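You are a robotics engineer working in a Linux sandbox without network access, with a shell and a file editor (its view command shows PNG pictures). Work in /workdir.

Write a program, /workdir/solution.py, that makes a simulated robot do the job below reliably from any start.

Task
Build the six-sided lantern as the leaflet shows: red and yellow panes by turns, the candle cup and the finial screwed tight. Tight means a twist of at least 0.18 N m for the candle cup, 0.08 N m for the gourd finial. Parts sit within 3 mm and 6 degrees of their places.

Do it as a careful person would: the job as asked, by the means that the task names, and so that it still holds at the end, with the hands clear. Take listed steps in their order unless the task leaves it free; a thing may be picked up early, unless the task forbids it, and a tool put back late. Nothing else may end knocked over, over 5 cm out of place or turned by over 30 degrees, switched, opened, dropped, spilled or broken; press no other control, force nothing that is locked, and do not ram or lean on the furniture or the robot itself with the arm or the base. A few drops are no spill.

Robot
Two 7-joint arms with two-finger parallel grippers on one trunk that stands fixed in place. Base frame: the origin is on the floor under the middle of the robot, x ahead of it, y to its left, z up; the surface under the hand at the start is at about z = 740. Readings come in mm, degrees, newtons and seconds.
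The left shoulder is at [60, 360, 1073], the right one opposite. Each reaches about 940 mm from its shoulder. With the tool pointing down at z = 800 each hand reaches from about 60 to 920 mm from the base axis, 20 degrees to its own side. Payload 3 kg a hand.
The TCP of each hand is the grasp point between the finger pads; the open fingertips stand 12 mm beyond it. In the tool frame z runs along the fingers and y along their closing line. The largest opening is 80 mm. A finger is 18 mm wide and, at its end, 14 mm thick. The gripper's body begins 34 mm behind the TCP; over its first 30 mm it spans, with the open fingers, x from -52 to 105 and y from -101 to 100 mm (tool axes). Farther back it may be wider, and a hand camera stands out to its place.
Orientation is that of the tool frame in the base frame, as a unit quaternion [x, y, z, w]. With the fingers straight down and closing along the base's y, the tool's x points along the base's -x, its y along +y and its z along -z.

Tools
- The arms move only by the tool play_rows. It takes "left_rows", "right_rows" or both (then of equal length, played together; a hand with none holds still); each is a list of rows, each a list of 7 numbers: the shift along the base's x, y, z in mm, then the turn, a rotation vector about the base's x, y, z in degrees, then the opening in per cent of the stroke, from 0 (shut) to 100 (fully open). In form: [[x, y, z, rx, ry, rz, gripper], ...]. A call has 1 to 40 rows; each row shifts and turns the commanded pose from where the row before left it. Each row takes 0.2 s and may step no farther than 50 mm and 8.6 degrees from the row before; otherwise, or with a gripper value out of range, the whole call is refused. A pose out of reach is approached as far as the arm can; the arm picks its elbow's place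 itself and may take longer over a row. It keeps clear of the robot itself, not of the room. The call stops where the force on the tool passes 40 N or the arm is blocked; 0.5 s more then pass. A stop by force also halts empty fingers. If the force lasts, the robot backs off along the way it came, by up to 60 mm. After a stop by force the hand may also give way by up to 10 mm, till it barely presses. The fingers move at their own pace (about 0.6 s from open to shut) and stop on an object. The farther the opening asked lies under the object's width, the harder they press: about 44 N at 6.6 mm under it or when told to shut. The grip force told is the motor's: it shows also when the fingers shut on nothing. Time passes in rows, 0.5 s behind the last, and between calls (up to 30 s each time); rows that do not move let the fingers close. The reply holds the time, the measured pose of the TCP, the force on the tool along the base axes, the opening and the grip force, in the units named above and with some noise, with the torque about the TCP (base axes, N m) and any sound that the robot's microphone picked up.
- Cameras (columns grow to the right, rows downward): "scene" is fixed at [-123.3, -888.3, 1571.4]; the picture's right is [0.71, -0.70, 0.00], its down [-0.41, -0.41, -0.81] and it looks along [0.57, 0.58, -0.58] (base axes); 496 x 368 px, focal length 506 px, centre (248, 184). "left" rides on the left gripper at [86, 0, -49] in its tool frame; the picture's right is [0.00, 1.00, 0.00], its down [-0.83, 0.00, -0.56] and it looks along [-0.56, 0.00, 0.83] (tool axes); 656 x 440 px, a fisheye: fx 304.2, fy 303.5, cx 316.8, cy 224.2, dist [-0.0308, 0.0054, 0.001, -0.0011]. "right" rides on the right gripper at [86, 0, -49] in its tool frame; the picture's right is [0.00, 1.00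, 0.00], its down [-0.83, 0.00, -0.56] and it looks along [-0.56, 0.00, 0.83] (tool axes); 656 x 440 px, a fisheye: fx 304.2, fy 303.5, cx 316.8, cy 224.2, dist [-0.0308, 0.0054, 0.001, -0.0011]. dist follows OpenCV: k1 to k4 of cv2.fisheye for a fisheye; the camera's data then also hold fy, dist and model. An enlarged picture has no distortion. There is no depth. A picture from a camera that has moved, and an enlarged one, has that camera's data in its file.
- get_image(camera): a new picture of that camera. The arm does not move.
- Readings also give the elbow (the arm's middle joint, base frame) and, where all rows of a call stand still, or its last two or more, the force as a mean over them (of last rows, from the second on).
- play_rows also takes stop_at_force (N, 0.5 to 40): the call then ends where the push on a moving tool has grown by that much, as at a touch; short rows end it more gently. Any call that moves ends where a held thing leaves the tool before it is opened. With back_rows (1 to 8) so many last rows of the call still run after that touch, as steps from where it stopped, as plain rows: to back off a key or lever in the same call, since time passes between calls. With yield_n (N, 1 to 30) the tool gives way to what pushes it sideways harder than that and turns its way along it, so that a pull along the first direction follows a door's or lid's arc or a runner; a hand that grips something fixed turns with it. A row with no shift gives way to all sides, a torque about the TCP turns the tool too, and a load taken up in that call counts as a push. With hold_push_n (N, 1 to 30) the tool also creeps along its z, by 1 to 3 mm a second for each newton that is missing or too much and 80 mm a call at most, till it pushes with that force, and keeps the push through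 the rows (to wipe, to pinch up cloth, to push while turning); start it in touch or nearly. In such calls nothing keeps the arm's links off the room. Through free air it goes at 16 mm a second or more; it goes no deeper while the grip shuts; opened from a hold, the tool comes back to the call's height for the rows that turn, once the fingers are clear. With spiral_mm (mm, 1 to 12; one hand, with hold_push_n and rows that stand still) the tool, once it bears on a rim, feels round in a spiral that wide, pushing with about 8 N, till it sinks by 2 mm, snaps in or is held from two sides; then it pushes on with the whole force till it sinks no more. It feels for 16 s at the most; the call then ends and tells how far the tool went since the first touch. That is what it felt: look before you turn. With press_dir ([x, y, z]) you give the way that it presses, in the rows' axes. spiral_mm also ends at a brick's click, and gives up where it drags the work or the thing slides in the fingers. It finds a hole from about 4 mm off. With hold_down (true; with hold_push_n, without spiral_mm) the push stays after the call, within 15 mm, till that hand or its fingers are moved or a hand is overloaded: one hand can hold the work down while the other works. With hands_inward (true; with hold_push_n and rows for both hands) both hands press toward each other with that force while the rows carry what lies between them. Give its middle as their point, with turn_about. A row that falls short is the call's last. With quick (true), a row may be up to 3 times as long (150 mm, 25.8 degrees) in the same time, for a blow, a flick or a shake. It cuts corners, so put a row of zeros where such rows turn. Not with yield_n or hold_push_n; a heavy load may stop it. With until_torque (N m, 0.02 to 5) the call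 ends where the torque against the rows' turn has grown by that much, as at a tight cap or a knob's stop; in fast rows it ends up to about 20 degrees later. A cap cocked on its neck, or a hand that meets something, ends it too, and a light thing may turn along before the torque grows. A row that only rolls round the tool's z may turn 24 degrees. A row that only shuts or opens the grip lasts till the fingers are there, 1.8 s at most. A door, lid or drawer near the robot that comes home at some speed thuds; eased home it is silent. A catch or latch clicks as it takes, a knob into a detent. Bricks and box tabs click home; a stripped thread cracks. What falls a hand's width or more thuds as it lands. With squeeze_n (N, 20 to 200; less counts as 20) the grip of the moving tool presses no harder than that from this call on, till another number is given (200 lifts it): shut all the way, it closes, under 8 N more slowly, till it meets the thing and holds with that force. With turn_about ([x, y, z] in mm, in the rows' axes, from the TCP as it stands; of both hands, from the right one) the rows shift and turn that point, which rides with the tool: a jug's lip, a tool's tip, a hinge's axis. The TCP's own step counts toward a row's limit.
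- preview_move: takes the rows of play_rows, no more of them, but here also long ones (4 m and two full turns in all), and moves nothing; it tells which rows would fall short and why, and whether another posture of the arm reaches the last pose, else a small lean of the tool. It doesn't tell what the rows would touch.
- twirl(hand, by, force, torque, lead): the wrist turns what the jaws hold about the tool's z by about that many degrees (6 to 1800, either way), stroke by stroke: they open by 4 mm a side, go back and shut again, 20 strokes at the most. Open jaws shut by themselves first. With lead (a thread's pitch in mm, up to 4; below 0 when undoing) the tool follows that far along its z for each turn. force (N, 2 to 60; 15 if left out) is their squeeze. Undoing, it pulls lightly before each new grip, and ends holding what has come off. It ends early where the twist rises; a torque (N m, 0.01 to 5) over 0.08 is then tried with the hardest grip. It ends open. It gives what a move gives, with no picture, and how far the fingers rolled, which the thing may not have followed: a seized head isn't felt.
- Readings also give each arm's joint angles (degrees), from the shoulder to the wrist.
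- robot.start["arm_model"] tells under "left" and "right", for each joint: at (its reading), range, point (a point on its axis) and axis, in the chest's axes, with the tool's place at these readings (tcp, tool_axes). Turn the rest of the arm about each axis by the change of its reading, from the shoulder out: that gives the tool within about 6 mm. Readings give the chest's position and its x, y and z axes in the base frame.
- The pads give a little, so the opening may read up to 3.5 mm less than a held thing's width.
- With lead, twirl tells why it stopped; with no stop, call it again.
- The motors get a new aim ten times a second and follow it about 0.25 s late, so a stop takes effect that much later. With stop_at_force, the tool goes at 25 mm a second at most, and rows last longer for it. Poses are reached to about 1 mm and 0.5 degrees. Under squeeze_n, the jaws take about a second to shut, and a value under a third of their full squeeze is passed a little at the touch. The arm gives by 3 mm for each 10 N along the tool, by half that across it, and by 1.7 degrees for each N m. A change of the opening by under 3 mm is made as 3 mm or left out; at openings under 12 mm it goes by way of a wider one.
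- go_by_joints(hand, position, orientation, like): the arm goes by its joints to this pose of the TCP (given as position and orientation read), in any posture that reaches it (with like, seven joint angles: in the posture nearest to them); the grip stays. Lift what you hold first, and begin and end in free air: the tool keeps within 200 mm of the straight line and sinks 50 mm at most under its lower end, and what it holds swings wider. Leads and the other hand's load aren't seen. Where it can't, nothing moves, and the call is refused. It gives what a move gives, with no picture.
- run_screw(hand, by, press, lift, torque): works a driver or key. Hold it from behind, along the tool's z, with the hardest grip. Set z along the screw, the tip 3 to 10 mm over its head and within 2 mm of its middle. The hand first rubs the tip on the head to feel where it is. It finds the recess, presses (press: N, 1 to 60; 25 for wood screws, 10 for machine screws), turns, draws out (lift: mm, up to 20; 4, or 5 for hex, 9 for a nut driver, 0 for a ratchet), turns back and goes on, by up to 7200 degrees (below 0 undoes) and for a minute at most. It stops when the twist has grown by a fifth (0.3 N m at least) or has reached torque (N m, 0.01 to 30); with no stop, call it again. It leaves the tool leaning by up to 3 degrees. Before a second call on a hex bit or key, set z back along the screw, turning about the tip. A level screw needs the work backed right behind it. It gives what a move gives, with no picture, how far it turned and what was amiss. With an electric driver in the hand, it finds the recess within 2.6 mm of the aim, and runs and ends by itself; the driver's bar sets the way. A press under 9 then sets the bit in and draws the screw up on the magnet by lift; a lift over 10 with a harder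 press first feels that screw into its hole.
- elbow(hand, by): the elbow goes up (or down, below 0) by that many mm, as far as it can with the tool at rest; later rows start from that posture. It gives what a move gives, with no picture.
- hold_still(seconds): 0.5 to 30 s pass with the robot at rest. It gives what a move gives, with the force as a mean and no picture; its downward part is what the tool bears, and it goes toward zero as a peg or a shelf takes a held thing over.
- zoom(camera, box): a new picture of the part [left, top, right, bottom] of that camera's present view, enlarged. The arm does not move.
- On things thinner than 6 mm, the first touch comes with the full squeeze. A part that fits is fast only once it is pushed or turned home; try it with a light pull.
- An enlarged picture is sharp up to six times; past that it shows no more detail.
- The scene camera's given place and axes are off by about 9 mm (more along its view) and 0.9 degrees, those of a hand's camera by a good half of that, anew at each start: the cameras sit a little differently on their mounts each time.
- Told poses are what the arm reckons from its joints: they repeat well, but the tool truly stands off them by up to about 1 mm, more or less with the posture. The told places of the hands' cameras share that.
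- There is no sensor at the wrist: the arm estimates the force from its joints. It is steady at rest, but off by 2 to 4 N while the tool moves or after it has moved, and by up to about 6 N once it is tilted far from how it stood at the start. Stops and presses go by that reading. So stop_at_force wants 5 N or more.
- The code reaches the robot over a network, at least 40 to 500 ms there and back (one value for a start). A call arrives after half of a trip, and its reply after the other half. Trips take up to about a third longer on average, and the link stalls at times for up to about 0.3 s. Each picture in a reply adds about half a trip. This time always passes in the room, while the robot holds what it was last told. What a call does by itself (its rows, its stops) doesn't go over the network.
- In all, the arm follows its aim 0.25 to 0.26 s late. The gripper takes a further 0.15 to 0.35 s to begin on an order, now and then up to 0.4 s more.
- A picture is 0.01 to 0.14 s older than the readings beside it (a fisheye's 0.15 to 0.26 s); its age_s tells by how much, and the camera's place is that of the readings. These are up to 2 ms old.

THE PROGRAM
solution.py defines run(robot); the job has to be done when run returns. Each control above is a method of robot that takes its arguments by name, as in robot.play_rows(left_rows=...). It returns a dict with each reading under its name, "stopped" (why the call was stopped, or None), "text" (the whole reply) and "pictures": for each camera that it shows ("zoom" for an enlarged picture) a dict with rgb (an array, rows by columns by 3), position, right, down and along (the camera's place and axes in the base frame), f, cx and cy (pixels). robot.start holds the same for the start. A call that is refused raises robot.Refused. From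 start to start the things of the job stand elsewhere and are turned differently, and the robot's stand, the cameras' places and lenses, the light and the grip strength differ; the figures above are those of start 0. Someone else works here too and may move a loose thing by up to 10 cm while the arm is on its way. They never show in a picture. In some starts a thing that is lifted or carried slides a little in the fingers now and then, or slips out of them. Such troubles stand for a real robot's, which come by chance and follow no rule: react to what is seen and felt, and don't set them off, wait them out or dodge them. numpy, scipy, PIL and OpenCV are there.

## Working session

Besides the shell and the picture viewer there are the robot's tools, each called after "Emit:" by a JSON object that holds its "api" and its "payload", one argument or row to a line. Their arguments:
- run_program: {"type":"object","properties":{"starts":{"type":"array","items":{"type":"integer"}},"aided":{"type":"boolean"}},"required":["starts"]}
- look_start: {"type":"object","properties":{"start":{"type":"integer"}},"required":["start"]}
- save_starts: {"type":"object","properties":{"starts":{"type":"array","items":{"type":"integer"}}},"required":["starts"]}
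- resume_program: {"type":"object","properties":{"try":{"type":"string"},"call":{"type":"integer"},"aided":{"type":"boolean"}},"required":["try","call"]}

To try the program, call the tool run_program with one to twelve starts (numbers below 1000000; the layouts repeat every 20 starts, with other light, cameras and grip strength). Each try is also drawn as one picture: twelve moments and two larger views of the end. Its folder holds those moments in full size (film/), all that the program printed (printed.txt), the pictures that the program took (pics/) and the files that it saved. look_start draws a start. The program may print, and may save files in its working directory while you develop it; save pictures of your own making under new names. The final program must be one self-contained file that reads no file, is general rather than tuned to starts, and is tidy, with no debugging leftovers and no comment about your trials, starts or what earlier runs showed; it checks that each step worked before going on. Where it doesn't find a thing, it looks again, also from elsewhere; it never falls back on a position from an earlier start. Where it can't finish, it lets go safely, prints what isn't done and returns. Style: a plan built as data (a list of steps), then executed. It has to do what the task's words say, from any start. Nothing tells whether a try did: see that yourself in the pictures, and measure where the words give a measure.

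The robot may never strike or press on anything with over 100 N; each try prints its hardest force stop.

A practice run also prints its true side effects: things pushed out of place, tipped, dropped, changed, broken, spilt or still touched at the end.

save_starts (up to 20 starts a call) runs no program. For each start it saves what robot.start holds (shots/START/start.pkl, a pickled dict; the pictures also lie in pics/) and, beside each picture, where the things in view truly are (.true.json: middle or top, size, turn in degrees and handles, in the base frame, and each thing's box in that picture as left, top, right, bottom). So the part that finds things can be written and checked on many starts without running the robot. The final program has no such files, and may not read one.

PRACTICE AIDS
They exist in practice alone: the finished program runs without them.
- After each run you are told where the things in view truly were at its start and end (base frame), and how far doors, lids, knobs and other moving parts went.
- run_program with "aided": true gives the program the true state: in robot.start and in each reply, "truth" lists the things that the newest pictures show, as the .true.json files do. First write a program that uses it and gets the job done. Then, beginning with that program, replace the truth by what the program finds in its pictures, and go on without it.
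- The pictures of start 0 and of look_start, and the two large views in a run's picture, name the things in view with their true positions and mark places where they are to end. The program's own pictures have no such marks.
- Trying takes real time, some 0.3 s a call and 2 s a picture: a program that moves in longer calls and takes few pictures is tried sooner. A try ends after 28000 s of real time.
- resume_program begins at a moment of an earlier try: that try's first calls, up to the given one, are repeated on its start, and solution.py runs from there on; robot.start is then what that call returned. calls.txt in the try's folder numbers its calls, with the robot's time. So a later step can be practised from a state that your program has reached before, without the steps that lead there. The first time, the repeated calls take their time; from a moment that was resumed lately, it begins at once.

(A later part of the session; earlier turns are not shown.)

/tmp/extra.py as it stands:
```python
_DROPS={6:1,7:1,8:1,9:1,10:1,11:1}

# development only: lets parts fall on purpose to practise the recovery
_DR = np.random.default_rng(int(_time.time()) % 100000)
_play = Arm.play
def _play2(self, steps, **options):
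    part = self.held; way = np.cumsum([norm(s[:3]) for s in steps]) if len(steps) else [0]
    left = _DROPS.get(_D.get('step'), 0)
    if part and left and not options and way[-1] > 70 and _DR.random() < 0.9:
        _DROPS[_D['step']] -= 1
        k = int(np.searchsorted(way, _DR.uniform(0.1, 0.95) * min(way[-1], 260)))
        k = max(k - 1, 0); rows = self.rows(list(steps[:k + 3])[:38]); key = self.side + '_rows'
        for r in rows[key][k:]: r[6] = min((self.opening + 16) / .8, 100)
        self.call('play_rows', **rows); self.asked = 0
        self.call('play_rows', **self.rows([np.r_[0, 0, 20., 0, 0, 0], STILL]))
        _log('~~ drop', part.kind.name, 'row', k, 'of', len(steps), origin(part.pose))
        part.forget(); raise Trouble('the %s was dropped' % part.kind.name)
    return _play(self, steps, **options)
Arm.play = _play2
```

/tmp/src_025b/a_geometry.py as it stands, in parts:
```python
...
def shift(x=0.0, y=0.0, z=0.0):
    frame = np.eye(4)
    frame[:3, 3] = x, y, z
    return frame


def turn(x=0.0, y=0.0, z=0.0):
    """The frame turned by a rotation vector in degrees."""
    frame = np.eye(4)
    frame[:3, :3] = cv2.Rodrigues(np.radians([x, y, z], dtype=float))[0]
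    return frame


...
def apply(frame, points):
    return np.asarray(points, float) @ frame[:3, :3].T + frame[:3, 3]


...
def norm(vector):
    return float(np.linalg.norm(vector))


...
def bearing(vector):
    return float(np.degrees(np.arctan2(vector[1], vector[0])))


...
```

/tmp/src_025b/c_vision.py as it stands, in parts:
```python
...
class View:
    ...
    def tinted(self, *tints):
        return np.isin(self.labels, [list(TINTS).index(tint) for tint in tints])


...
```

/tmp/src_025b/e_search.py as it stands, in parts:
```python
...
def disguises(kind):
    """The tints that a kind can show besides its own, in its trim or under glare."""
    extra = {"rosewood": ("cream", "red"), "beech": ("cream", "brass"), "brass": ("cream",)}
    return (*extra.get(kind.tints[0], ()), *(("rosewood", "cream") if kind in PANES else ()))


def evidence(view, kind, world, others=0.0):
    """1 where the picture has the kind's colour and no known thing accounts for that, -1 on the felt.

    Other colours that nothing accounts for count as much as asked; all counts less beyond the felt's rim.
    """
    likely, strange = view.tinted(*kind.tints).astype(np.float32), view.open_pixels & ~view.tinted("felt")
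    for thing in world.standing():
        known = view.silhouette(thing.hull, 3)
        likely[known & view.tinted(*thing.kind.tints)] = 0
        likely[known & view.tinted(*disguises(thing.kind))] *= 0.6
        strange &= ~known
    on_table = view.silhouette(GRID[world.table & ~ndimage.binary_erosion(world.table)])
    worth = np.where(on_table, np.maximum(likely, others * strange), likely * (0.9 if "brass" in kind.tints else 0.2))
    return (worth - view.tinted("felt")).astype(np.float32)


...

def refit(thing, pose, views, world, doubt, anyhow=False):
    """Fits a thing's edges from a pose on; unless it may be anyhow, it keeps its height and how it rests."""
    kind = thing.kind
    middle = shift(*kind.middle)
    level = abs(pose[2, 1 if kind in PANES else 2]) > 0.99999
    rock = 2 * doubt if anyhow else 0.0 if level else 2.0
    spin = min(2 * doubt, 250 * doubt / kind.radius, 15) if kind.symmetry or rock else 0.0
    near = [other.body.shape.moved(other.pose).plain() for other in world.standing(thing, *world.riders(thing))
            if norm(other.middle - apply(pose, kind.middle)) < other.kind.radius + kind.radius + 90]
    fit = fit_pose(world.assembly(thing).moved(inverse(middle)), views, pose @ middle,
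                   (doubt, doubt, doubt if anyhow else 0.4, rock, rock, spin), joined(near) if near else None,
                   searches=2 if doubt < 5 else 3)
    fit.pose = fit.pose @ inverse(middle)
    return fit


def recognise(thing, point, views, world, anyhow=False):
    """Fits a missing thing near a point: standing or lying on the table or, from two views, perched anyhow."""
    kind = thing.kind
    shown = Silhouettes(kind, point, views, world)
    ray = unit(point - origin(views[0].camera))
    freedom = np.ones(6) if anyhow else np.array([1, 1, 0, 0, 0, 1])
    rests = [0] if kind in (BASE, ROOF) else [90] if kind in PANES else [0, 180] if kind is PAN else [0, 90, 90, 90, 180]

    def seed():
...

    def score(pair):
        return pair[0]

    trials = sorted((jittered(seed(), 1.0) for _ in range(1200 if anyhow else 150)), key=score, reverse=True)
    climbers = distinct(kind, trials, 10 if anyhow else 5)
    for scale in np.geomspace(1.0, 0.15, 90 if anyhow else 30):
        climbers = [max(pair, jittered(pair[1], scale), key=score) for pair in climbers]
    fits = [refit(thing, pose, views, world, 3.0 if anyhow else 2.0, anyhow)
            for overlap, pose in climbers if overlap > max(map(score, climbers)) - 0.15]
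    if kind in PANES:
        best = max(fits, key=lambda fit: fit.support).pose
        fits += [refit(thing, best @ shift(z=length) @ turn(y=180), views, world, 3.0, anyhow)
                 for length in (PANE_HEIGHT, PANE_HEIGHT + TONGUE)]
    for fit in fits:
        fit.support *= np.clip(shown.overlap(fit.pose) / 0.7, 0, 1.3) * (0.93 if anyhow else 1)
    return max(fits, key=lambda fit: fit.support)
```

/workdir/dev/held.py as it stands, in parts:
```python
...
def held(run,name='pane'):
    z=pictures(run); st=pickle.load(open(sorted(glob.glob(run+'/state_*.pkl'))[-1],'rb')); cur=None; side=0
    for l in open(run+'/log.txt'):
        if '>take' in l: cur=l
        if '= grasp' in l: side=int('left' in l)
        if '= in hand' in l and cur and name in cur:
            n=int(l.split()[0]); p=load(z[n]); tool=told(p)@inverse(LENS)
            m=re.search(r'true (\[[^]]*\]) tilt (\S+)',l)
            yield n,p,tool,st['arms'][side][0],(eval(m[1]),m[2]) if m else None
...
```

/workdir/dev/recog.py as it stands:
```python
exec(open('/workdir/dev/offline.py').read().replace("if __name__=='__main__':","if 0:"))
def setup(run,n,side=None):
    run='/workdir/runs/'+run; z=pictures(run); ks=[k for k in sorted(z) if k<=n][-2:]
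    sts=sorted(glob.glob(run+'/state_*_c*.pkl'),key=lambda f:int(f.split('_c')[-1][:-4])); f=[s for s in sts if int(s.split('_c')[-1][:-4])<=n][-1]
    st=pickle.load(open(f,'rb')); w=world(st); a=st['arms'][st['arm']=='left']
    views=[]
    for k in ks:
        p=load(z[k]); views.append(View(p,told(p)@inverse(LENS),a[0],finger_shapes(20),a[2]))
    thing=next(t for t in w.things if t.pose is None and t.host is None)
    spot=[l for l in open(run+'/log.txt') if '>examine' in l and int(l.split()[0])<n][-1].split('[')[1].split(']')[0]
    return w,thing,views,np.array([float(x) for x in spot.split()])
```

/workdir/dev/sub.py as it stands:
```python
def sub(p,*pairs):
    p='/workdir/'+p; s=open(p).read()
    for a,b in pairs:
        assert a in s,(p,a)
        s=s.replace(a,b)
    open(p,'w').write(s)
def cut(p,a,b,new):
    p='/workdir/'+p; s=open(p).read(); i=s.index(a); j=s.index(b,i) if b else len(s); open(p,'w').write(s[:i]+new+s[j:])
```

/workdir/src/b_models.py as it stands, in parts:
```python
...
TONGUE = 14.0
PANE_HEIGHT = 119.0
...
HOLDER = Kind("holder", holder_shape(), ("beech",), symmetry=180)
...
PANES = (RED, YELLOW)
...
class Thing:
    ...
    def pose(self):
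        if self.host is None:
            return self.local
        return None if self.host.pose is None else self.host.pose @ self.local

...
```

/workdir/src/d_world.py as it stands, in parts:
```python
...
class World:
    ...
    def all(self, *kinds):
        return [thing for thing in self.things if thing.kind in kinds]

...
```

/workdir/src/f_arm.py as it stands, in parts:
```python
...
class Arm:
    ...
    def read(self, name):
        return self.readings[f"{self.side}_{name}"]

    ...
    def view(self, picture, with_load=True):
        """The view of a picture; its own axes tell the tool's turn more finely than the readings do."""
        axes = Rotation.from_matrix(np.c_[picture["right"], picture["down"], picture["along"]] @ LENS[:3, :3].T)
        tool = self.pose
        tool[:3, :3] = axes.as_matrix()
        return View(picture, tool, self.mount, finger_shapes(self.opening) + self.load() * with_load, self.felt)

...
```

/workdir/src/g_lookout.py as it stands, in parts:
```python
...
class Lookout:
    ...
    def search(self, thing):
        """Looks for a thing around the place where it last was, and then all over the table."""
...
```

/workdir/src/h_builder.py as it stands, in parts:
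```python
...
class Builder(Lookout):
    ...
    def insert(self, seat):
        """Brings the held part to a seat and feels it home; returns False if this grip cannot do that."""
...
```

View /tmp/m.png

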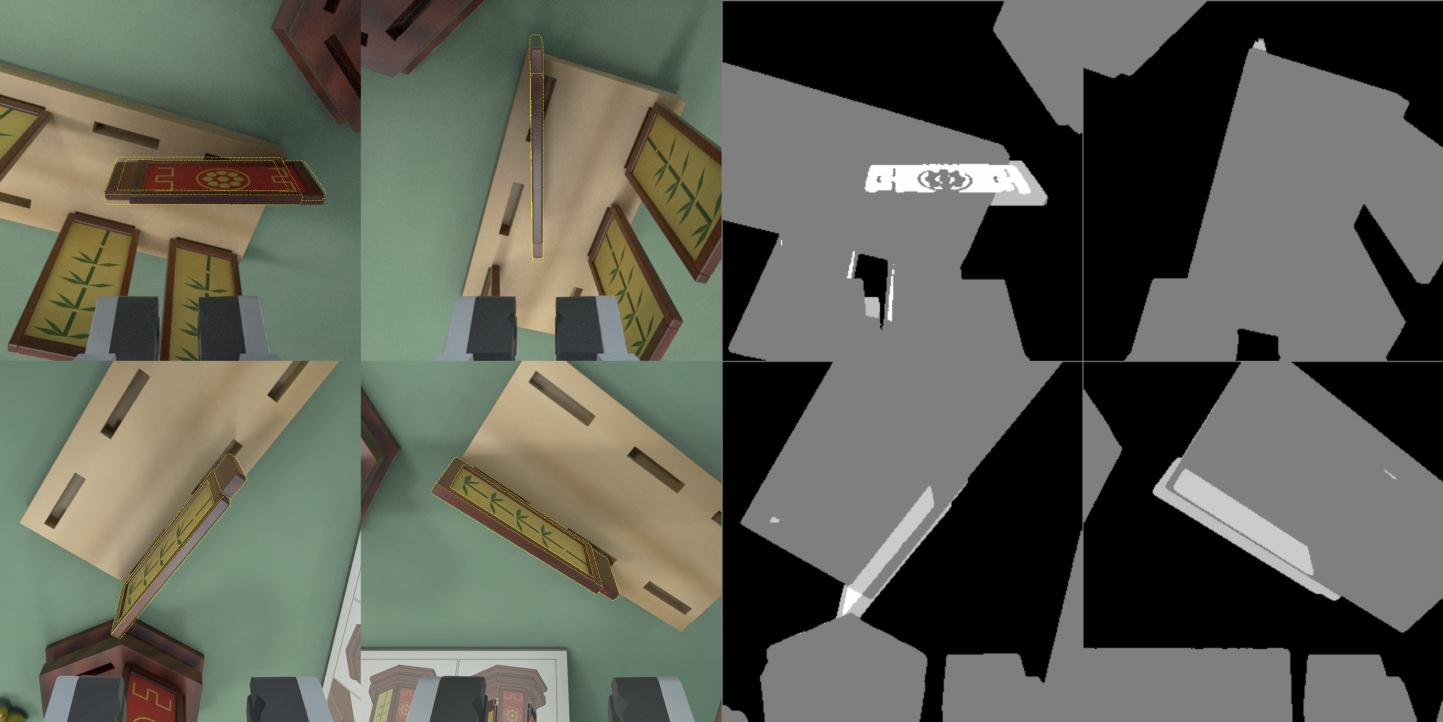

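```bash
cd /workdir && python - <<'E'
import sys,re; sys.path.insert(0,'dev')
from sub import sub,cut
sub('src/e_search.py',
('''        likely[known & view.tinted(*thing.kind.tints)] = 0
        likely[known & view.tinted(*disguises(thing.kind))] *= 0.6
        strange &= ~known
''','''        likely[known & view.tinted(*thing.kind.tints)] = 0
        likely[known & view.tinted(*disguises(thing.kind))] *= 0.6
        strange &= ~known | (view.tinted("rosewood") & (thing.kind is HOLDER))
'''),
('''    worth = np.where(on_table, np.maximum(likely, others * strange), likely * (0.9 if "brass" in kind.tints else 0.2))
''','''    beyond = 0.4 if kind in PANES else 0.9 if "brass" in kind.tints else 0.2
    worth = np.where(on_table, np.maximum(likely, others * strange), likely * beyond)
'''),
('''                   searches=2 if doubt < 5 else 3)''','''                   searches=2 if doubt < 5 else 3, balanced=kind in PANES and balanced)'''),
('''def refit(thing, pose, views, world, doubt, anyhow=False):''','''def refit(thing, pose, views, world, doubt, anyhow=False, balanced=False):'''),
('''    fits = [refit(thing, pose, views, world, 3.0 if anyhow else 2.0, anyhow)
''','''    fits = [refit(thing, pose, views, world, 3.0 if anyhow else 2.0, anyhow, BAL)
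'''),
('''        fits += [refit(thing, best @ shift(z=length) @ turn(y=180), views, world, 3.0, anyhow)
                 for length in (PANE_HEIGHT, PANE_HEIGHT + TONGUE)]
''','''        ends = [best, best @ shift(z=PANE_HEIGHT + TONGUE / 2) @ turn(y=180)]
        fits += [refit(thing, end @ shift(z=slide), views, world, 2.0, anyhow, BAL)
                 for end in ends for slide in (-TONGUE / 2, 0, TONGUE / 2)]
'''))
E
cat > /tmp/t12.py <<'E'
exec(open('/workdir/dev/recog.py').read())
import multiprocessing as mp
def cases():
    for d in sorted(glob.glob('/workdir/runs/027*')):
        L=open(d+'/log.txt').read().split('\n'); seen=[]
        for i,l in enumerate(L):
            if 'recognise' in l and 'pane True' in l:
                n=int(l.split()[0]); m=[x for x in L[i:i+4] if 'true [' in x and int(x.split()[0])==n]
                if m:
                    t=eval(re.search(r'true (\[[^]]*\])',m[0])[1])
                    if all(norm(np.subtract(t,s))>30 for s in seen): seen.append(t); yield os.path.basename(d),n,t
    yield '027_start124',469,[543,-22,785]
def job(a):
    global BAL
    run,n,t=a; w,th,views,spot=setup(run,n); out='%s %d z%d'%(run[-3:],n,t[2])
    for BAL in (False,True):
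        out+=' |'
        for _ in range(2):
            f=recognise(th,spot,views,w,True); out+=' %.2f (%.0f; %4.0f)'%(f.support,norm(apply(f.pose,th.kind.middle)-t),bearing(f.pose[:3,2]))
    return out
with mp.Pool(2) as P: print(*P.map(job,list(cases()),1),sep='\n')
E
export OMP_NUM_THREADS=1; time python /tmp/t12.py
```

```text
121 202 z760 | 0.69 (3;  -94) 0.69 (3;  -94) | 0.65 (3;  -94) 0.65 (3;  -94)
121 305 z756 | 0.76 (16;  -93) 0.76 (16;  -93) | 0.68 (2;   87) 0.68 (2;   87)
122 202 z805 | 0.45 (1;   26) 0.45 (1;   23) | 0.46 (1;  -10) 0.46 (1;   -9)
122 524 z760 | 0.68 (2;  174) 0.67 (3;  175) | 0.68 (2;  175) 0.70 (3;  174)
122 590 z755 | 0.76 (3;  163) 0.77 (3;  162) | 0.76 (3;  163) 0.76 (3;  163)
124 311 z743 | 0.75 (2;  118) 0.76 (1;  118) | 0.74 (1;  118) 0.74 (1;  118)
124 402 z765 | 0.51 (3; -111) 0.30 (22; -112) | 0.43 (2; -110) 0.45 (2; -110)
125 480 z819 | 0.52 (1;   75) 0.54 (1;   74) | 0.55 (1;   82) 0.56 (1;   81)
125 509 z765 | 0.48 (2; -135) 0.48 (2; -135) | 0.43 (1; -136) 0.22 (17;   45)
125 762 z785 | 0.50 (1; -127) 0.41 (3; -129) | 0.24 (9; -107) 0.50 (1; -127)
125 793 z765 | 0.67 (1;  -68) 0.67 (1;  -68) | 0.62 (1;  -69) 0.62 (1;  -69)
124 469 z785 | 0.35 (2;  106) 0.36 (2;  106) | 0.33 (2;  106) 0.33 (2;  106)
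real	0m52.501s
user	1m37.672s
sys	0m0.443s
```

```bash
cd /workdir && wc -l src/*.py && cat mk.sh && cat src/e_search.py
```

```text
   204 src/a_geometry.py
   191 src/b_models.py
   245 src/c_vision.py
   110 src/d_world.py
   210 src/e_search.py
   227 src/f_arm.py
   248 src/g_lookout.py
   599 src/h_builder.py
    51 src/i_plan.py
  2085 total
#!/bin/bash
# mk.sh [until] [from state.pkl]   development build
cd /workdir
{ cat src/*.py; echo; echo "_UNTIL=${1:-99}; _FROM=${2:-0}; _STATE=None"; 
  if [ -n "$3" ]; then echo "import base64,zlib; open('resume.pkl','wb').write(zlib.decompress(base64.b64decode('$(python -c "import base64,zlib,sys;print(base64.b64encode(zlib.compress(open('$3','rb').read())).decode())")'))); _STATE='resume.pkl'"; fi
  cat dev/layer.py; cat /tmp/extra.py 2>/dev/null; } > solution.py
python -c "exec(open('solution.py').read().replace(\"open('resume.pkl'\",\"open('/tmp/resume.pkl'\"))" && echo built


# ------------------------------------------------------------------ finding things

def share_from_above(views, tints, height):
    """For each cell, the share of the views that show one of the tints there."""
    shown, seen = from_above(views, [view.tinted(*tints) for view in views], height)
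    return shown.sum(0) / np.maximum(seen.sum(0), 1)


def peaks(score, spacing, count):
    """The best cells of a map that lie at least this far apart."""
    cells = np.argwhere((score == ndimage.maximum_filter(score, int(2 * spacing / CELL) + 1)) & (score > 0))
    return [tuple(cell) for cell in cells[np.argsort(-score[tuple(cells.T)])[:count]]]


def match_blocks(terms, yaws, spacing, count):
    """The best poses on the table, with their scores, for a sum of map means over rectangles that turn with it."""
    reach = np.hypot(*np.abs([block for _, block, _ in terms]).reshape(-1, 2, 2).max((0, 2)))
    line = np.arange(-int(reach / CELL), int(reach / CELL) + 1) * CELL
    offsets = np.dstack(np.meshgrid(line, line, indexing="ij"))
    scores = []
    for yaw in yaws:
        x, y = np.moveaxis(offsets @ turn(z=yaw)[:2, :2], 2, 0)
        score = 0
        for layer, (x0, x1, y0, y1), weight in terms:
            kernel = ((x >= x0) & (x <= x1) & (y >= y0) & (y <= y1)).astype(np.float32)
            score += weight * cv2.filter2D(layer.astype(np.float32), -1, kernel / kernel.sum(),
                                           borderType=cv2.BORDER_CONSTANT)
        scores.append(score)
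    best, which = np.max(scores, 0), np.argmax(scores, 0)
    return [(best[cell], shift(*GRID[cell]) @ turn(z=yaws[which[cell]])) for cell in peaks(best, spacing, count)]


def find_leaflets(views, world):
    """The leaflets' poses, by the long straight foot of their printed sides, which face the robot."""
    bare = bare_felt(views) & world.table
    paper = share_from_above(views, ("cream", "grey"), 0) * (world.table & ~bare)
    terms = [(paper, (-205, 205, -94, -30), 1.0), (bare, (-205, 205, -94, -80), -2.0),
             (bare, (-205, 205, -115, -99), 0.7), (bare, (-235, -215, -94, -30), 0.25),
             (bare, (215, 235, -94, -30), 0.25)]
    return [pose for score, pose in match_blocks(terms, np.arange(-126, -53, 3.0), 300, 2) if score > 0.95]


def find_holder(views, world):
    """Fits the holder by its footprint and its edges: at first with those of its panes, later near where it was."""
    holder, bare = world.the(HOLDER), bare_felt(views) & world.table
    wood = share_from_above(views, ("beech", "red", "rosewood"), 15) * (world.table & ~bare)
    terms = [(wood, (-100, 100, -48, 48), 1.0), (bare, (-100, 100, -48, 48), -3.0),
             (bare, (-100, 100, -68, -53), 0.3), (bare, (-100, 100, 53, 68), 0.3),
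             (bare, (-118, -105, -48, 48), 0.2), (bare, (105, 118, -48, 48), 0.2)]
    poses = [pose @ turn(z=side) for _, pose in match_blocks(terms, np.arange(-180, 0, 5.0), 100, 3) for side in (0, 180)]
    if holder.last_pose is None:
        shape = HOLDER.shape + joined(RED.shape.moved(slot @ leaning(6)) for slot in HOLDER_SLOTS)
    else:
        shape = world.assembly(holder)
        poses = [pose for pose in poses + [holder.last_pose] if norm(difference(pose, holder.last_pose)) < 160]
    fits = [fit_pose(shape, views, pose, (6, 6, 0, 0, 0, 2.5), count=200) for pose in poses]
    return max(fits, key=lambda fit: fit.support, default=Fit(np.zeros(6), 0.0, 0))


def redness(pane, views, world):
    """From 1, where all that shows of a pane's window is red, to -1, where it is yellow."""
    window = apply(pane.pose @ leaning(6), [(x, 0, z) for x in np.linspace(-16, 16, 7) for z in np.linspace(30, 106, 14)])
    others = joined(thing.kind.shape.moved(thing.pose @ leaning(6 * thing.stowed)) for thing in world.standing(pane))
    votes = []
    for view in views:
        to_camera, pixels = inverse(view.camera), view.pixels(window)
        shows = view.inside(pixels) & ~hidden(apply(to_camera, window), (others + view.hand()).moved(to_camera))
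        colour = view.tinted("red").astype(np.float32) - view.tinted("brass")
        votes += list(sample(colour, pixels[None])[0, shows])
    return float(np.sum(votes) / (np.abs(votes).sum() + 3))


def disguises(kind):
    """The tints that a kind can show besides its own, in its trim or under glare."""
    extra = {"rosewood": ("cream", "red"), "beech": ("cream", "brass"), "brass": ("cream",)}
    return (*extra.get(kind.tints[0], ()), *(("rosewood", "cream") if kind in PANES else ()))


def evidence(view, kind, world, others=0.0):
    """1 where the picture has the kind's colour and no known thing accounts for that, -1 on the felt.

    Other colours that nothing accounts for count as much as asked; all counts less beyond the felt's rim.
    """
    likely, strange = view.tinted(*kind.tints).astype(np.float32), view.open_pixels & ~view.tinted("felt")
    for thing in world.standing():
        known = view.silhouette(thing.hull, 3)
        likely[known & view.tinted(*thing.kind.tints)] = 0
        likely[known & view.tinted(*disguises(thing.kind))] *= 0.6
        strange &= ~known | (view.tinted("rosewood") & (thing.kind is HOLDER))
    on_table = view.silhouette(GRID[world.table & ~ndimage.binary_erosion(world.table)])
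    beyond = 0.4 if kind in PANES else 0.9 if "brass" in kind.tints else 0.2
    worth = np.where(on_table, np.maximum(likely, others * strange), likely * beyond)
    return (worth - view.tinted("felt")).astype(np.float32)


def likely_spots(kind, views, world, heights, count):
    """The points, best first, at which the views agree on a patch of the kind's colour and size."""
    images = [evidence(view, kind, world) for view in views]
    votes = []
    for height in heights:
        shown, seen = from_above(views, images, height)
        votes.append((shown.sum(0) + shown.min(0).clip(None, 0)) / np.maximum(seen.sum(0), 2))
    size = min(kind.radius, kind.bounds[1, 0] * 1.3) / CELL
    votes = ndimage.gaussian_filter(np.clip(votes, 0, None), (0, size * 0.45, size * 0.45))
    score = votes.max(0) - ndimage.gaussian_filter(votes.max(0), size * 1.5)
    score *= ndimage.binary_dilation(world.table, iterations=8) * (score > 0.06)
    return [GRID[cell] + UP * heights[votes[:, cell[0], cell[1]].argmax()] for cell in peaks(score, size * CELL, count)]


def around(point, radius):
    """Points on a ball."""
    return point + radius * unit(np.array(list(itertools.product((-1, -0.4, 0.4, 1), repeat=3))))


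class Silhouettes:
    """What several views show of a kind around a point, to rate poses by: its outline, and a pane's window too."""

    def __init__(self, kind, point, views, world):
        ball, self.layers = around(point, kind.radius * 1.15 + 8), []
        for view, (points, others) in itertools.product(views, [(kind.hull, 0.5)] + [(WINDOW, 0.0)] * (kind in PANES)):
            image = np.minimum(evidence(view, kind, world, others), view.silhouette(ball))[::2, ::2].copy()
            self.layers.append((view, points, image, image.clip(0).sum()))

    def overlap(self, pose):
        """How well the kind at a pose matches them, up to 1."""
        total = 0.0
        for view, points, image, mass in self.layers:
            corners = np.clip(view.pixels(apply(pose, points)) / 2, -3000, 3000).astype(np.int32)
            mask = cv2.fillConvexPoly(np.zeros(image.shape, np.uint8), cv2.convexHull(corners), 1)
            area = cv2.countNonZero(mask)
            total += 2 * cv2.mean(image, mask)[0] * area / max(area + mass, 1)
        return total / len(self.layers)


def resting(kind, pose):
    """The pose raised or lowered until the thing touches the table."""
    return shift(z=TABLE - apply(pose, kind.hull)[:, 2].min()) @ pose


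def misalignment(kind, pose, other):
    """The angle between two poses, leaving out turns that make no difference to the kind."""
    between = inverse(pose) @ other
    spin = wrap(bearing((aligning(between[:3, 2], UP) @ between)[:3, 0]), kind.symmetry) if kind.symmetry else 0
    return float(np.hypot(tilt(between), spin))


def distinct(kind, scored, count):
    """The first scored poses that are turned clearly otherwise than those before them."""
    kept = []
    for score, pose in scored:
        if len(kept) < count and all(misalignment(kind, pose, other) > 14 for _, other in kept):
            kept.append((score, pose))
    return kept


def refit(thing, pose, views, world, doubt, anyhow=False, balanced=False):
    """Fits a thing's edges from a pose on; unless it may be anyhow, it keeps its height and how it rests."""
    kind = thing.kind
    middle = shift(*kind.middle)
    level = abs(pose[2, 1 if kind in PANES else 2]) > 0.99999
    rock = 2 * doubt if anyhow else 0.0 if level else 2.0
    spin = min(2 * doubt, 250 * doubt / kind.radius, 15) if kind.symmetry or rock else 0.0
    near = [other.body.shape.moved(other.pose).plain() for other in world.standing(thing, *world.riders(thing))
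            if norm(other.middle - apply(pose, kind.middle)) < other.kind.radius + kind.radius + 90]
    fit = fit_pose(world.assembly(thing).moved(inverse(middle)), views, pose @ middle,
                   (doubt, doubt, doubt if anyhow else 0.4, rock, rock, spin), joined(near) if near else None,
                   searches=2 if doubt < 5 else 3, balanced=kind in PANES and balanced)
    fit.pose = fit.pose @ inverse(middle)
    return fit


def recognise(thing, point, views, world, anyhow=False):
    """Fits a missing thing near a point: standing or lying on the table or, from two views, perched anyhow."""
    kind = thing.kind
    shown = Silhouettes(kind, point, views, world)
    ray = unit(point - origin(views[0].camera))
    freedom = np.ones(6) if anyhow else np.array([1, 1, 0, 0, 0, 1])
    rests = [0] if kind in (BASE, ROOF) else [90] if kind in PANES else [0, 180] if kind is PAN else [0, 90, 90, 90, 180]

    def seed():
        lean, spin = RANDOM.uniform(0, [180, 360]) if anyhow else (RANDOM.choice(rests), 0)
        pose = turn(z=RANDOM.uniform(0, 360)) @ turn(x=lean) @ turn(z=spin) @ shift(*-kind.middle)
        height = point[2] if anyhow else apply(resting(kind, pose), kind.middle)[2]
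        return shift(*(point + ray * (height - point[2]) / ray[2])) @ pose

    def jittered(pose, scale):
        step = RANDOM.standard_normal(6) * scale * np.repeat([2 + kind.radius / 10, 12], 3) * freedom
        pose = nudged(pose @ shift(*kind.middle), step) @ shift(*-kind.middle)
        pose = max(pose, resting(kind, pose), key=lambda frame: frame[2, 3])
        return shown.overlap(pose), pose

    def score(pair):
        return pair[0]

    trials = sorted((jittered(seed(), 1.0) for _ in range(1200 if anyhow else 150)), key=score, reverse=True)
    climbers = distinct(kind, trials, 10 if anyhow else 5)
    for scale in np.geomspace(1.0, 0.15, 90 if anyhow else 30):
        climbers = [max(pair, jittered(pair[1], scale), key=score) for pair in climbers]
    fits = [refit(thing, pose, views, world, 3.0 if anyhow else 2.0, anyhow, BAL)
            for overlap, pose in climbers if overlap > max(map(score, climbers)) - 0.15]
    if kind in PANES:
        best = max(fits, key=lambda fit: fit.support).pose
        ends = [best, best @ shift(z=PANE_HEIGHT + TONGUE / 2) @ turn(y=180)]
        fits += [refit(thing, end @ shift(z=slide), views, world, 2.0, anyhow, BAL)
                 for end in ends for slide in (-TONGUE / 2, 0, TONGUE / 2)]
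    for fit in fits:
        fit.support *= np.clip(shown.overlap(fit.pose) / 0.7, 0, 1.3) * (0.93 if anyhow else 1)
    return max(fits, key=lambda fit: fit.support)
```

```bash
cd /workdir && cat src/a_geometry.py src/b_models.py
```

```text
"""Builds the six-sided table lantern with two arms.

Every part has a measured model. The models are fitted to the edges in the hand
cameras' pictures, both on the table and in the fingers, and the arm is steered
by the difference between the held part and its place. Units: mm, degrees, N.
"""
import contextlib
import itertools
from dataclasses import dataclass
from functools import cached_property

import cv2
import numpy as np
from scipy import ndimage
from scipy.spatial import ConvexHull
from scipy.spatial.transform import Rotation

HANDS = ("left", "right")
TABLE = 740.0
UP = np.array([0.0, 0.0, 1.0])
RANDOM = np.random.default_rng(0)


class Trouble(Exception):
    """A step did not work as it should."""


# ------------------------------------------------------------------ frames

def shift(x=0.0, y=0.0, z=0.0):
    frame = np.eye(4)
    frame[:3, 3] = x, y, z
    return frame


def turn(x=0.0, y=0.0, z=0.0):
    """The frame turned by a rotation vector in degrees."""
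    frame = np.eye(4)
    frame[:3, :3] = cv2.Rodrigues(np.radians([x, y, z], dtype=float))[0]
    return frame


def inverse(frame):
    return np.linalg.inv(frame)


def apply(frame, points):
    return np.asarray(points, float) @ frame[:3, :3].T + frame[:3, 3]


def origin(frame):
    return frame[:3, 3].copy()


def placed(frame, point):
    frame = frame.copy()
    frame[:3, 3] = point
    return frame


def nudged(frame, step):
    """The frame shifted along and turned about the outer axes, at its own origin."""
    return placed(turn(*step[3:6]) @ frame, origin(frame) + step[:3])


def difference(start, goal):
    """The step that nudges one frame onto another."""
    spin = Rotation.from_matrix(goal[:3, :3] @ start[:3, :3].T).as_rotvec(degrees=True)
    return np.r_[origin(goal) - origin(start), spin]


def norm(vector):
    return float(np.linalg.norm(vector))


def unit(vector):
    return vector / np.maximum(np.linalg.norm(vector, axis=-1, keepdims=True), 1e-9)


def wrap(angle, period=360.0):
    return (angle + period / 2) % period - period / 2


def bearing(vector):
    return float(np.degrees(np.arctan2(vector[1], vector[0])))


def tilt(frame):
    """The angle between the frame's z and the vertical."""
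    return float(np.degrees(np.arccos(np.clip(frame[2, 2], -1, 1))))


def aligning(axis, goal):
    """The least turn that brings one direction onto another."""
    normal = np.cross(axis, goal)
    angle = np.degrees(np.arctan2(norm(normal), axis @ goal))
    return turn(*(unit(normal) * angle)) if norm(normal) > 1e-9 else turn(x=angle)


def tool_pose(point, yaw, pitch=0.0, roll=0.0):
    """Fingers down; at yaw 0 the camera is on the robot's side, and pitch raises it."""
    return shift(*point) @ turn(z=yaw) @ turn(y=pitch) @ turn(x=roll) @ turn(y=180)


def tool_yaw(tool):
    return wrap(bearing(tool[:3, 1]) - 90)


# ------------------------------------------------------------------ shapes

@dataclass
class Shape:
    """A mesh. Each edge names two corners, the two faces at it, and whether it shows as a crease."""
    corners: np.ndarray
    faces: np.ndarray
    normals: np.ndarray
    edges: np.ndarray

    def __add__(self, other):
        corners, faces = len(self.corners), len(self.faces)
        return Shape(np.vstack([self.corners, other.corners]),
                     np.vstack([self.faces, other.faces + corners]),
                     np.vstack([self.normals, other.normals]),
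                     np.vstack([self.edges, other.edges + [corners, corners, faces, faces, 0]]))

    def moved(self, frame):
        return Shape(apply(frame, self.corners), self.faces, self.normals @ frame[:3, :3].T, self.edges)

    def plain(self):
        """The same body, hiding what lies behind it but with no edges to look for."""
        return Shape(self.corners, self.faces, self.normals, self.edges[:0])

    def dots(self, spacing):
        """Points all over the surface, at most this far apart."""
        a, b, c = (self.corners[self.faces[:, k]] for k in range(3))
        steps = np.ceil(np.linalg.norm([b - a, c - b, a - c], axis=2).max(0) / spacing).clip(1).astype(int)
        points = []
        for n in np.unique(steps):
            shares = np.array([(i, j, n - i - j) for i in range(n + 1) for j in range(n + 1 - i)]) / n
            points.append((shares @ np.stack([a, b, c], 1)[steps == n]).reshape(-1, 3))
        points = np.vstack(points)
        return points[np.unique(np.floor(points / spacing * 2), axis=0, return_index=True)[1]]


def joined(shapes):
    shapes = list(shapes)
    return sum(shapes[1:], shapes[0])


def loft(rings, creases=(), ribs=False):
    """The skin over rings of points that run anticlockwise and climb on the outside."""
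    rings = np.asarray(rings, float)
    count, sides = rings.shape[:2]
    ring, side = np.divmod(np.arange((count - 1) * sides), sides)
    a, b = ring * sides + side, ring * sides + (side + 1) % sides
    c, d = b + sides, a + sides
    corners = rings.reshape(-1, 3)
    normals = unit(np.cross(corners[c] - corners[a], corners[d] - corners[b]))
    before = ring * sides + (side - 1) % sides
    along = np.c_[a, d, a, before, ribs & ((normals * normals[before]).sum(1) < 0.6)]
    around = np.c_[a, b, a, a - sides, np.isin(ring, creases)][ring > 0]
    return Shape(corners, np.vstack([np.c_[a, b, c], np.c_[a, c, d]]),
                 np.vstack([normals, normals]), np.vstack([along, around]))


def lathe(profile, creases=(), sides=40, ribs=False):
    """A turned body from (radius, height) pairs; with few sides the radius is that of the flats."""
    angle = np.arange(sides) * 2 * np.pi / sides
    scale = 1 / np.cos(np.pi / sides) if sides < 12 else 1.0
    return loft([np.c_[r * scale * np.cos(angle), r * scale * np.sin(angle), np.full(sides, z)]
                 for r, z in profile], creases, ribs)


def slab(*levels, creases=(), ribs=False):
    """A body through rectangles, each given as (x0, x1, y0, y1, z) from the lowest up."""
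    rings = [np.array([[x0, y0, z], [x1, y0, z], [x1, y1, z], [x0, y1, z]], float)
             for x0, x1, y0, y1, z in levels]
    ends = [np.tile(ring.mean(0), (4, 1)) for ring in (rings[0], rings[-1])]
    return loft([ends[0], *rings, ends[1]], creases, ribs)


def box(x0, x1, y0, y1, z0, z1):
    return slab((x0, x1, y0, y1, z0), (x0, x1, y0, y1, z1), creases=(1, 2), ribs=True)


def outline(points, normal):
    """A closed line drawn on a face."""
    index = np.arange(len(points))
    return Shape(np.array(points, float), np.zeros((1, 3), int), np.array([normal], float),
                 np.c_[index, np.roll(index, -1), 0 * index, 0 * index, 0 * index + 1])


def tube(path, radius, sides=10):
    """A wire along a path of (x, z) pairs."""
    path = np.array([[x, 0, z] for x, z in path], float)
    across = np.array([0.0, 1.0, 0.0])
    angle = (np.arange(sides) * 2 * np.pi / sides)[:, None]
    return loft([point + radius * (np.cos(angle) * across + np.sin(angle) * np.cross(way, across))
                 for point, way in zip(path, unit(np.gradient(path, axis=0)))])


def sixfold(shape, phase=0.0):
    return joined(shape.moved(turn(z=phase + 60 * k)) for k in range(6))


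# ------------------------------------------------------------------ the parts and the hand

DECK = 32.0
SLOT_RADIUS = 47.6
TONGUE = 14.0
PANE_HEIGHT = 119.0
HOLDER_SLOTS = [shift(x, y, 6) for y in (-33, 33) for x in (-72, 0, 72)]
PLAY = 6.5
WINDOW = np.array([(-20.2, 0, 20.5), (20.2, 0, 20.5), (20.2, 0, 112.7), (-20.2, 0, 112.7)])


def leaning(angle):
    """A pane in its slot of the holder, where it leans by up to the play, at first towards +y."""
    return shift(z=TONGUE / 2) @ turn(x=-angle) @ shift(z=-TONGUE / 2)


def rectangle(length, width):
    return outline([(x * length / 2, y * width / 2, 0) for x, y in ((-1, -1), (1, -1), (1, 1), (-1, 1))], UP)


def holder_shape():
    slots = [rectangle(42, 7.5).moved(slot @ shift(z=TONGUE)) for slot in HOLDER_SLOTS]
    return box(-102, 102, -50, 50, 0, 20) + joined(slots)


def base_shape():
    slot = rectangle(40.6, 6.6).moved(shift(0, SLOT_RADIUS, DECK))
    body = lathe([(0, 0), (65.8, 0), (65.8, 6), (56, 12), (56, 19), (62.35, 19), (62.35, DECK), (0, DECK)], (6,), 6)
    return body + sixfold(slot) + lathe([(3.9, DECK), (3.9, 45), (3, 46), (0, 46)], sides=20)


def roof_shape():
    body = lathe([(0, 9), (51.3, 9), (51.3, 6), (54.5, 0), (58.8, 0), (58.8, 9), (65.8, 9), (65.8, 13),
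                  (48, 16), (30, 23.7), (12, 38), (0, 38)], (4, 7), 6)
    knob = lathe([(0, 36), (15, 36), (15, 51.3), (14.3, 52), (2.9, 52), (2.9, 63.3), (2.3, 64), (0, 64)], sides=32)
    rib = tube([(16.4, 36.7), (35, 23.9), (55, 16.4), (74, 13.9), (77.6, 16.8), (80.7, 22.2)], 1.6)
    return body + knob + sixfold(rib)


def pane_shape():
    window = outline(WINDOW - (0, 3, 0), (0, -1, 0))
    tongue = slab((-19, 19, -2, 2, 0), (-20, 20, -3, 3, 1.3), (-20, 20, -3, 3, TONGUE))
    frame = slab((-24, 24, -2.2, 2.2, TONGUE), (-25, 25, -3, 3, TONGUE + 1), (-25, 25, -3, 3, PANE_HEIGHT - 1),
                 (-24, 24, -2.4, 2.4, PANE_HEIGHT), creases=(4,), ribs=True)
    joints = rectangle(40, 4.8).moved(shift(z=PANE_HEIGHT))
    return tongue + frame + joints + window + window.moved(turn(z=180))


def finger_shapes(opening):
    """The tips and shanks of both fingers, with a little to spare."""
    inner = opening / 2
    tip = box(-10, 10, inner - 0.5, inner + 15, -7, 12.5)
    shank = slab((-13, 13, inner + 4, inner + 27, -36), (-10, 10, inner - 0.5, inner + 15, -7))
    return [shape.moved(turn(z=side)).plain() for shape in (tip, shank) for side in (0, 180)]


def hand_boxes(opening):
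    """The hand as boxes in the tool frame, each a low and a high corner: first the fingers, then the body."""
    inner = opening / 2
    sections = [(9, 14.5, -7, 12), (10, 17.5, -13, -7), (11, 21.5, -22, -13), (12, 27, -34, -22)]
    fingers = [[(-half, y, back), (half, y + thick, front)]
               for half, thick, back, front in sections for y in (inner, -inner - thick)]
    body = [[(-26, -101, -48), (26, 101, -34)], [(-33, -103, -105), (33, 103, -48)],
            [(-52, -45, -105), (-26, 45, -39)], [(26, -28, -125), (98, 28, -42)], [(98, -28, -125), (112, 28, -60)],
            [(-55, -55, -275), (55, 55, -105)]]
    return np.array(fingers + body, float)


FINGERS, BODY = slice(8), slice(8, None)


@dataclass(eq=False)
class Kind:
    """A sort of thing, with its z up as it is mounted.

    It is held across its width at the grip height, and lying on its side at the flank height.
    It looks the same after a turn by its symmetry (0: any turn), and rights itself from a lean.
    """
    name: str
    shape: Shape
    tints: tuple
    grip: float = 0.0
    flank: float = 0.0
    width: float = 0.0
    symmetry: float = 0.0
    lean: float = 0.0

    def __post_init__(self):
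        self.bounds = np.array([self.shape.corners.min(0), self.shape.corners.max(0)])
        self.middle, self.height = self.bounds.mean(0), self.bounds[1, 2]
        self.radius = float(np.linalg.norm(self.shape.corners - self.middle, axis=1).max())
        self.dots = self.shape.dots(np.clip(self.radius / 18, 3.5, 9))
        self.hull = self.shape.corners[ConvexHull(self.shape.corners).vertices]


BASE = Kind("base", base_shape(), ("rosewood",), symmetry=60, lean=10)
HOLDER = Kind("holder", holder_shape(), ("beech",), symmetry=180)
LEAFLET = Kind("leaflet", slab((-210, 210, -96.5, 96.5, 0), (-210, 210, -1, 1, 265), ribs=True),
               ("cream", "grey", "brass", "rosewood", "red"), symmetry=180)
ROOF = Kind("roof", roof_shape(), ("rosewood",), grip=51.5, flank=51.5, width=30, symmetry=60, lean=10)
RED = Kind("red pane", pane_shape(), ("red",), grip=112, flank=105, width=6, symmetry=180)
YELLOW = Kind("yellow pane", pane_shape(), ("brass",), grip=112, flank=105, width=6, symmetry=180)
PAN = Kind("drip pan", lathe([(4.5, 2), (4.5, 0), (20, 0), (26, 5), (26, 12), (24.6, 12), (24.6, 5.3), (19, 2),
                              (4.5, 2), (4.5, 0)], (1, 3, 4, 5, 6, 8)),
           ("brass",), grip=14, flank=8, width=52, lean=102)
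CUP = Kind("candle cup", lathe([(0, 12), (4.3, 12), (4.3, 0), (11, 0), (11, 3), (8, 6), (8, 11), (14.5, 16),
                                (14.5, 34), (12.6, 34), (11.25, 33), (11.25, 18), (0, 18)], (2, 3, 4, 7, 8, 10)),
           ("brass",), grip=26.5, flank=25, width=29, lean=14)
CANDLE = Kind("candle", lathe([(0, 0), (10, 0), (10.9, 1), (10.9, 52), (2.4, 52), (4.4, 57.7), (1, 70), (0, 70)],
                              (3,)), ("cream",), grip=44, flank=44, width=22, lean=7)
FINIAL = Kind("finial", lathe([(0, 9), (3.3, 9), (3.3, 0), (11, 0), (13.5, 3), (13.5, 14), (11, 18), (6, 21),
                               (8.5, 25), (8.5, 29), (0.05, 38), (0, 38)], (2, 3)),
              ("brass",), grip=15, flank=11, width=27, lean=22)
PANES = (RED, YELLOW)
SWAY = Kind("room of a pane in the holder", slab((-26, 26, -4, 4, TONGUE), (-26, 26, -16, 16, PANE_HEIGHT)), ())

LENS = np.array([[0, -0.8269, -0.5624, 86], [1, 0, 0, 0], [0, -0.5624, 0.8269, -48.6], [0, 0, 0, 1]])

# Colours as the logarithms of red and blue over green, less those of the felt.
TINTS = {"felt": (0, 0), "brass": (0.47, -0.58), "cream": (0.29, 0.05), "grey": (0.22, 0.22),
         "rosewood": (0.76, 0.06), "beech": (0.48, -0.16), "red": (1.3, -0.2)}


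@dataclass(eq=False)
class Seat:
    """Where a kind of part goes, in the frame of its host.

    It goes in by the depth, the last of which may be a thread with a pitch that is tightened to the twist (N m).
    While the host is looked at, the part waits that far aside from its way in.
    """
    kind: Kind
    host: Kind
    frame: np.ndarray
    depth: float
    thread: float = 0.0
    pitch: float = 0.0
    twist: float = 0.0
    aside: float = 0.0


class Thing:
    """A thing whose pose counts from its host, a thing or an arm, if it has one; it is None while unknown."""

    def __init__(self, kind, pose=None, host=None):
        self.kind, self.seat, self.goal, self.last_pose = kind, None, None, None
        self.local, self.host = pose, host

    @property
    def pose(self):
        if self.host is None:
            return self.local
        return None if self.host.pose is None else self.host.pose @ self.local

    def put(self, pose, host=None, seat=None):
        self.local, self.host, self.seat = inverse(host.pose) @ pose if host else pose, host, seat

    def correct(self, pose):
        """Gives the thing this pose by moving the whole stack that it is part of."""
        self.root.put(pose @ inverse(self.pose) @ self.root.pose)

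    def forget(self):
        if self.pose is not None:
            self.last_pose = self.pose
            self.put(None)

    @property
    def root(self):
        """The thing at the bottom of the stack that this one is part of."""
        return self.host.root if isinstance(self.host, Thing) else self

    def rides_on(self, host):
        return self.host is host or (isinstance(self.host, Thing) and self.host.rides_on(host))

    @property
    def stowed(self):
        """Whether it stands in the holder."""
        return isinstance(self.host, Thing) and self.host.kind is HOLDER

    @property
    def body(self):
        """The kind whose shape takes up all the room that the thing may take."""
        return SWAY if self.stowed else self.kind

    @property
    def middle(self):
        return apply(self.pose, self.kind.middle)

    @property
    def hull(self):
        return apply(self.pose, self.body.hull)
```

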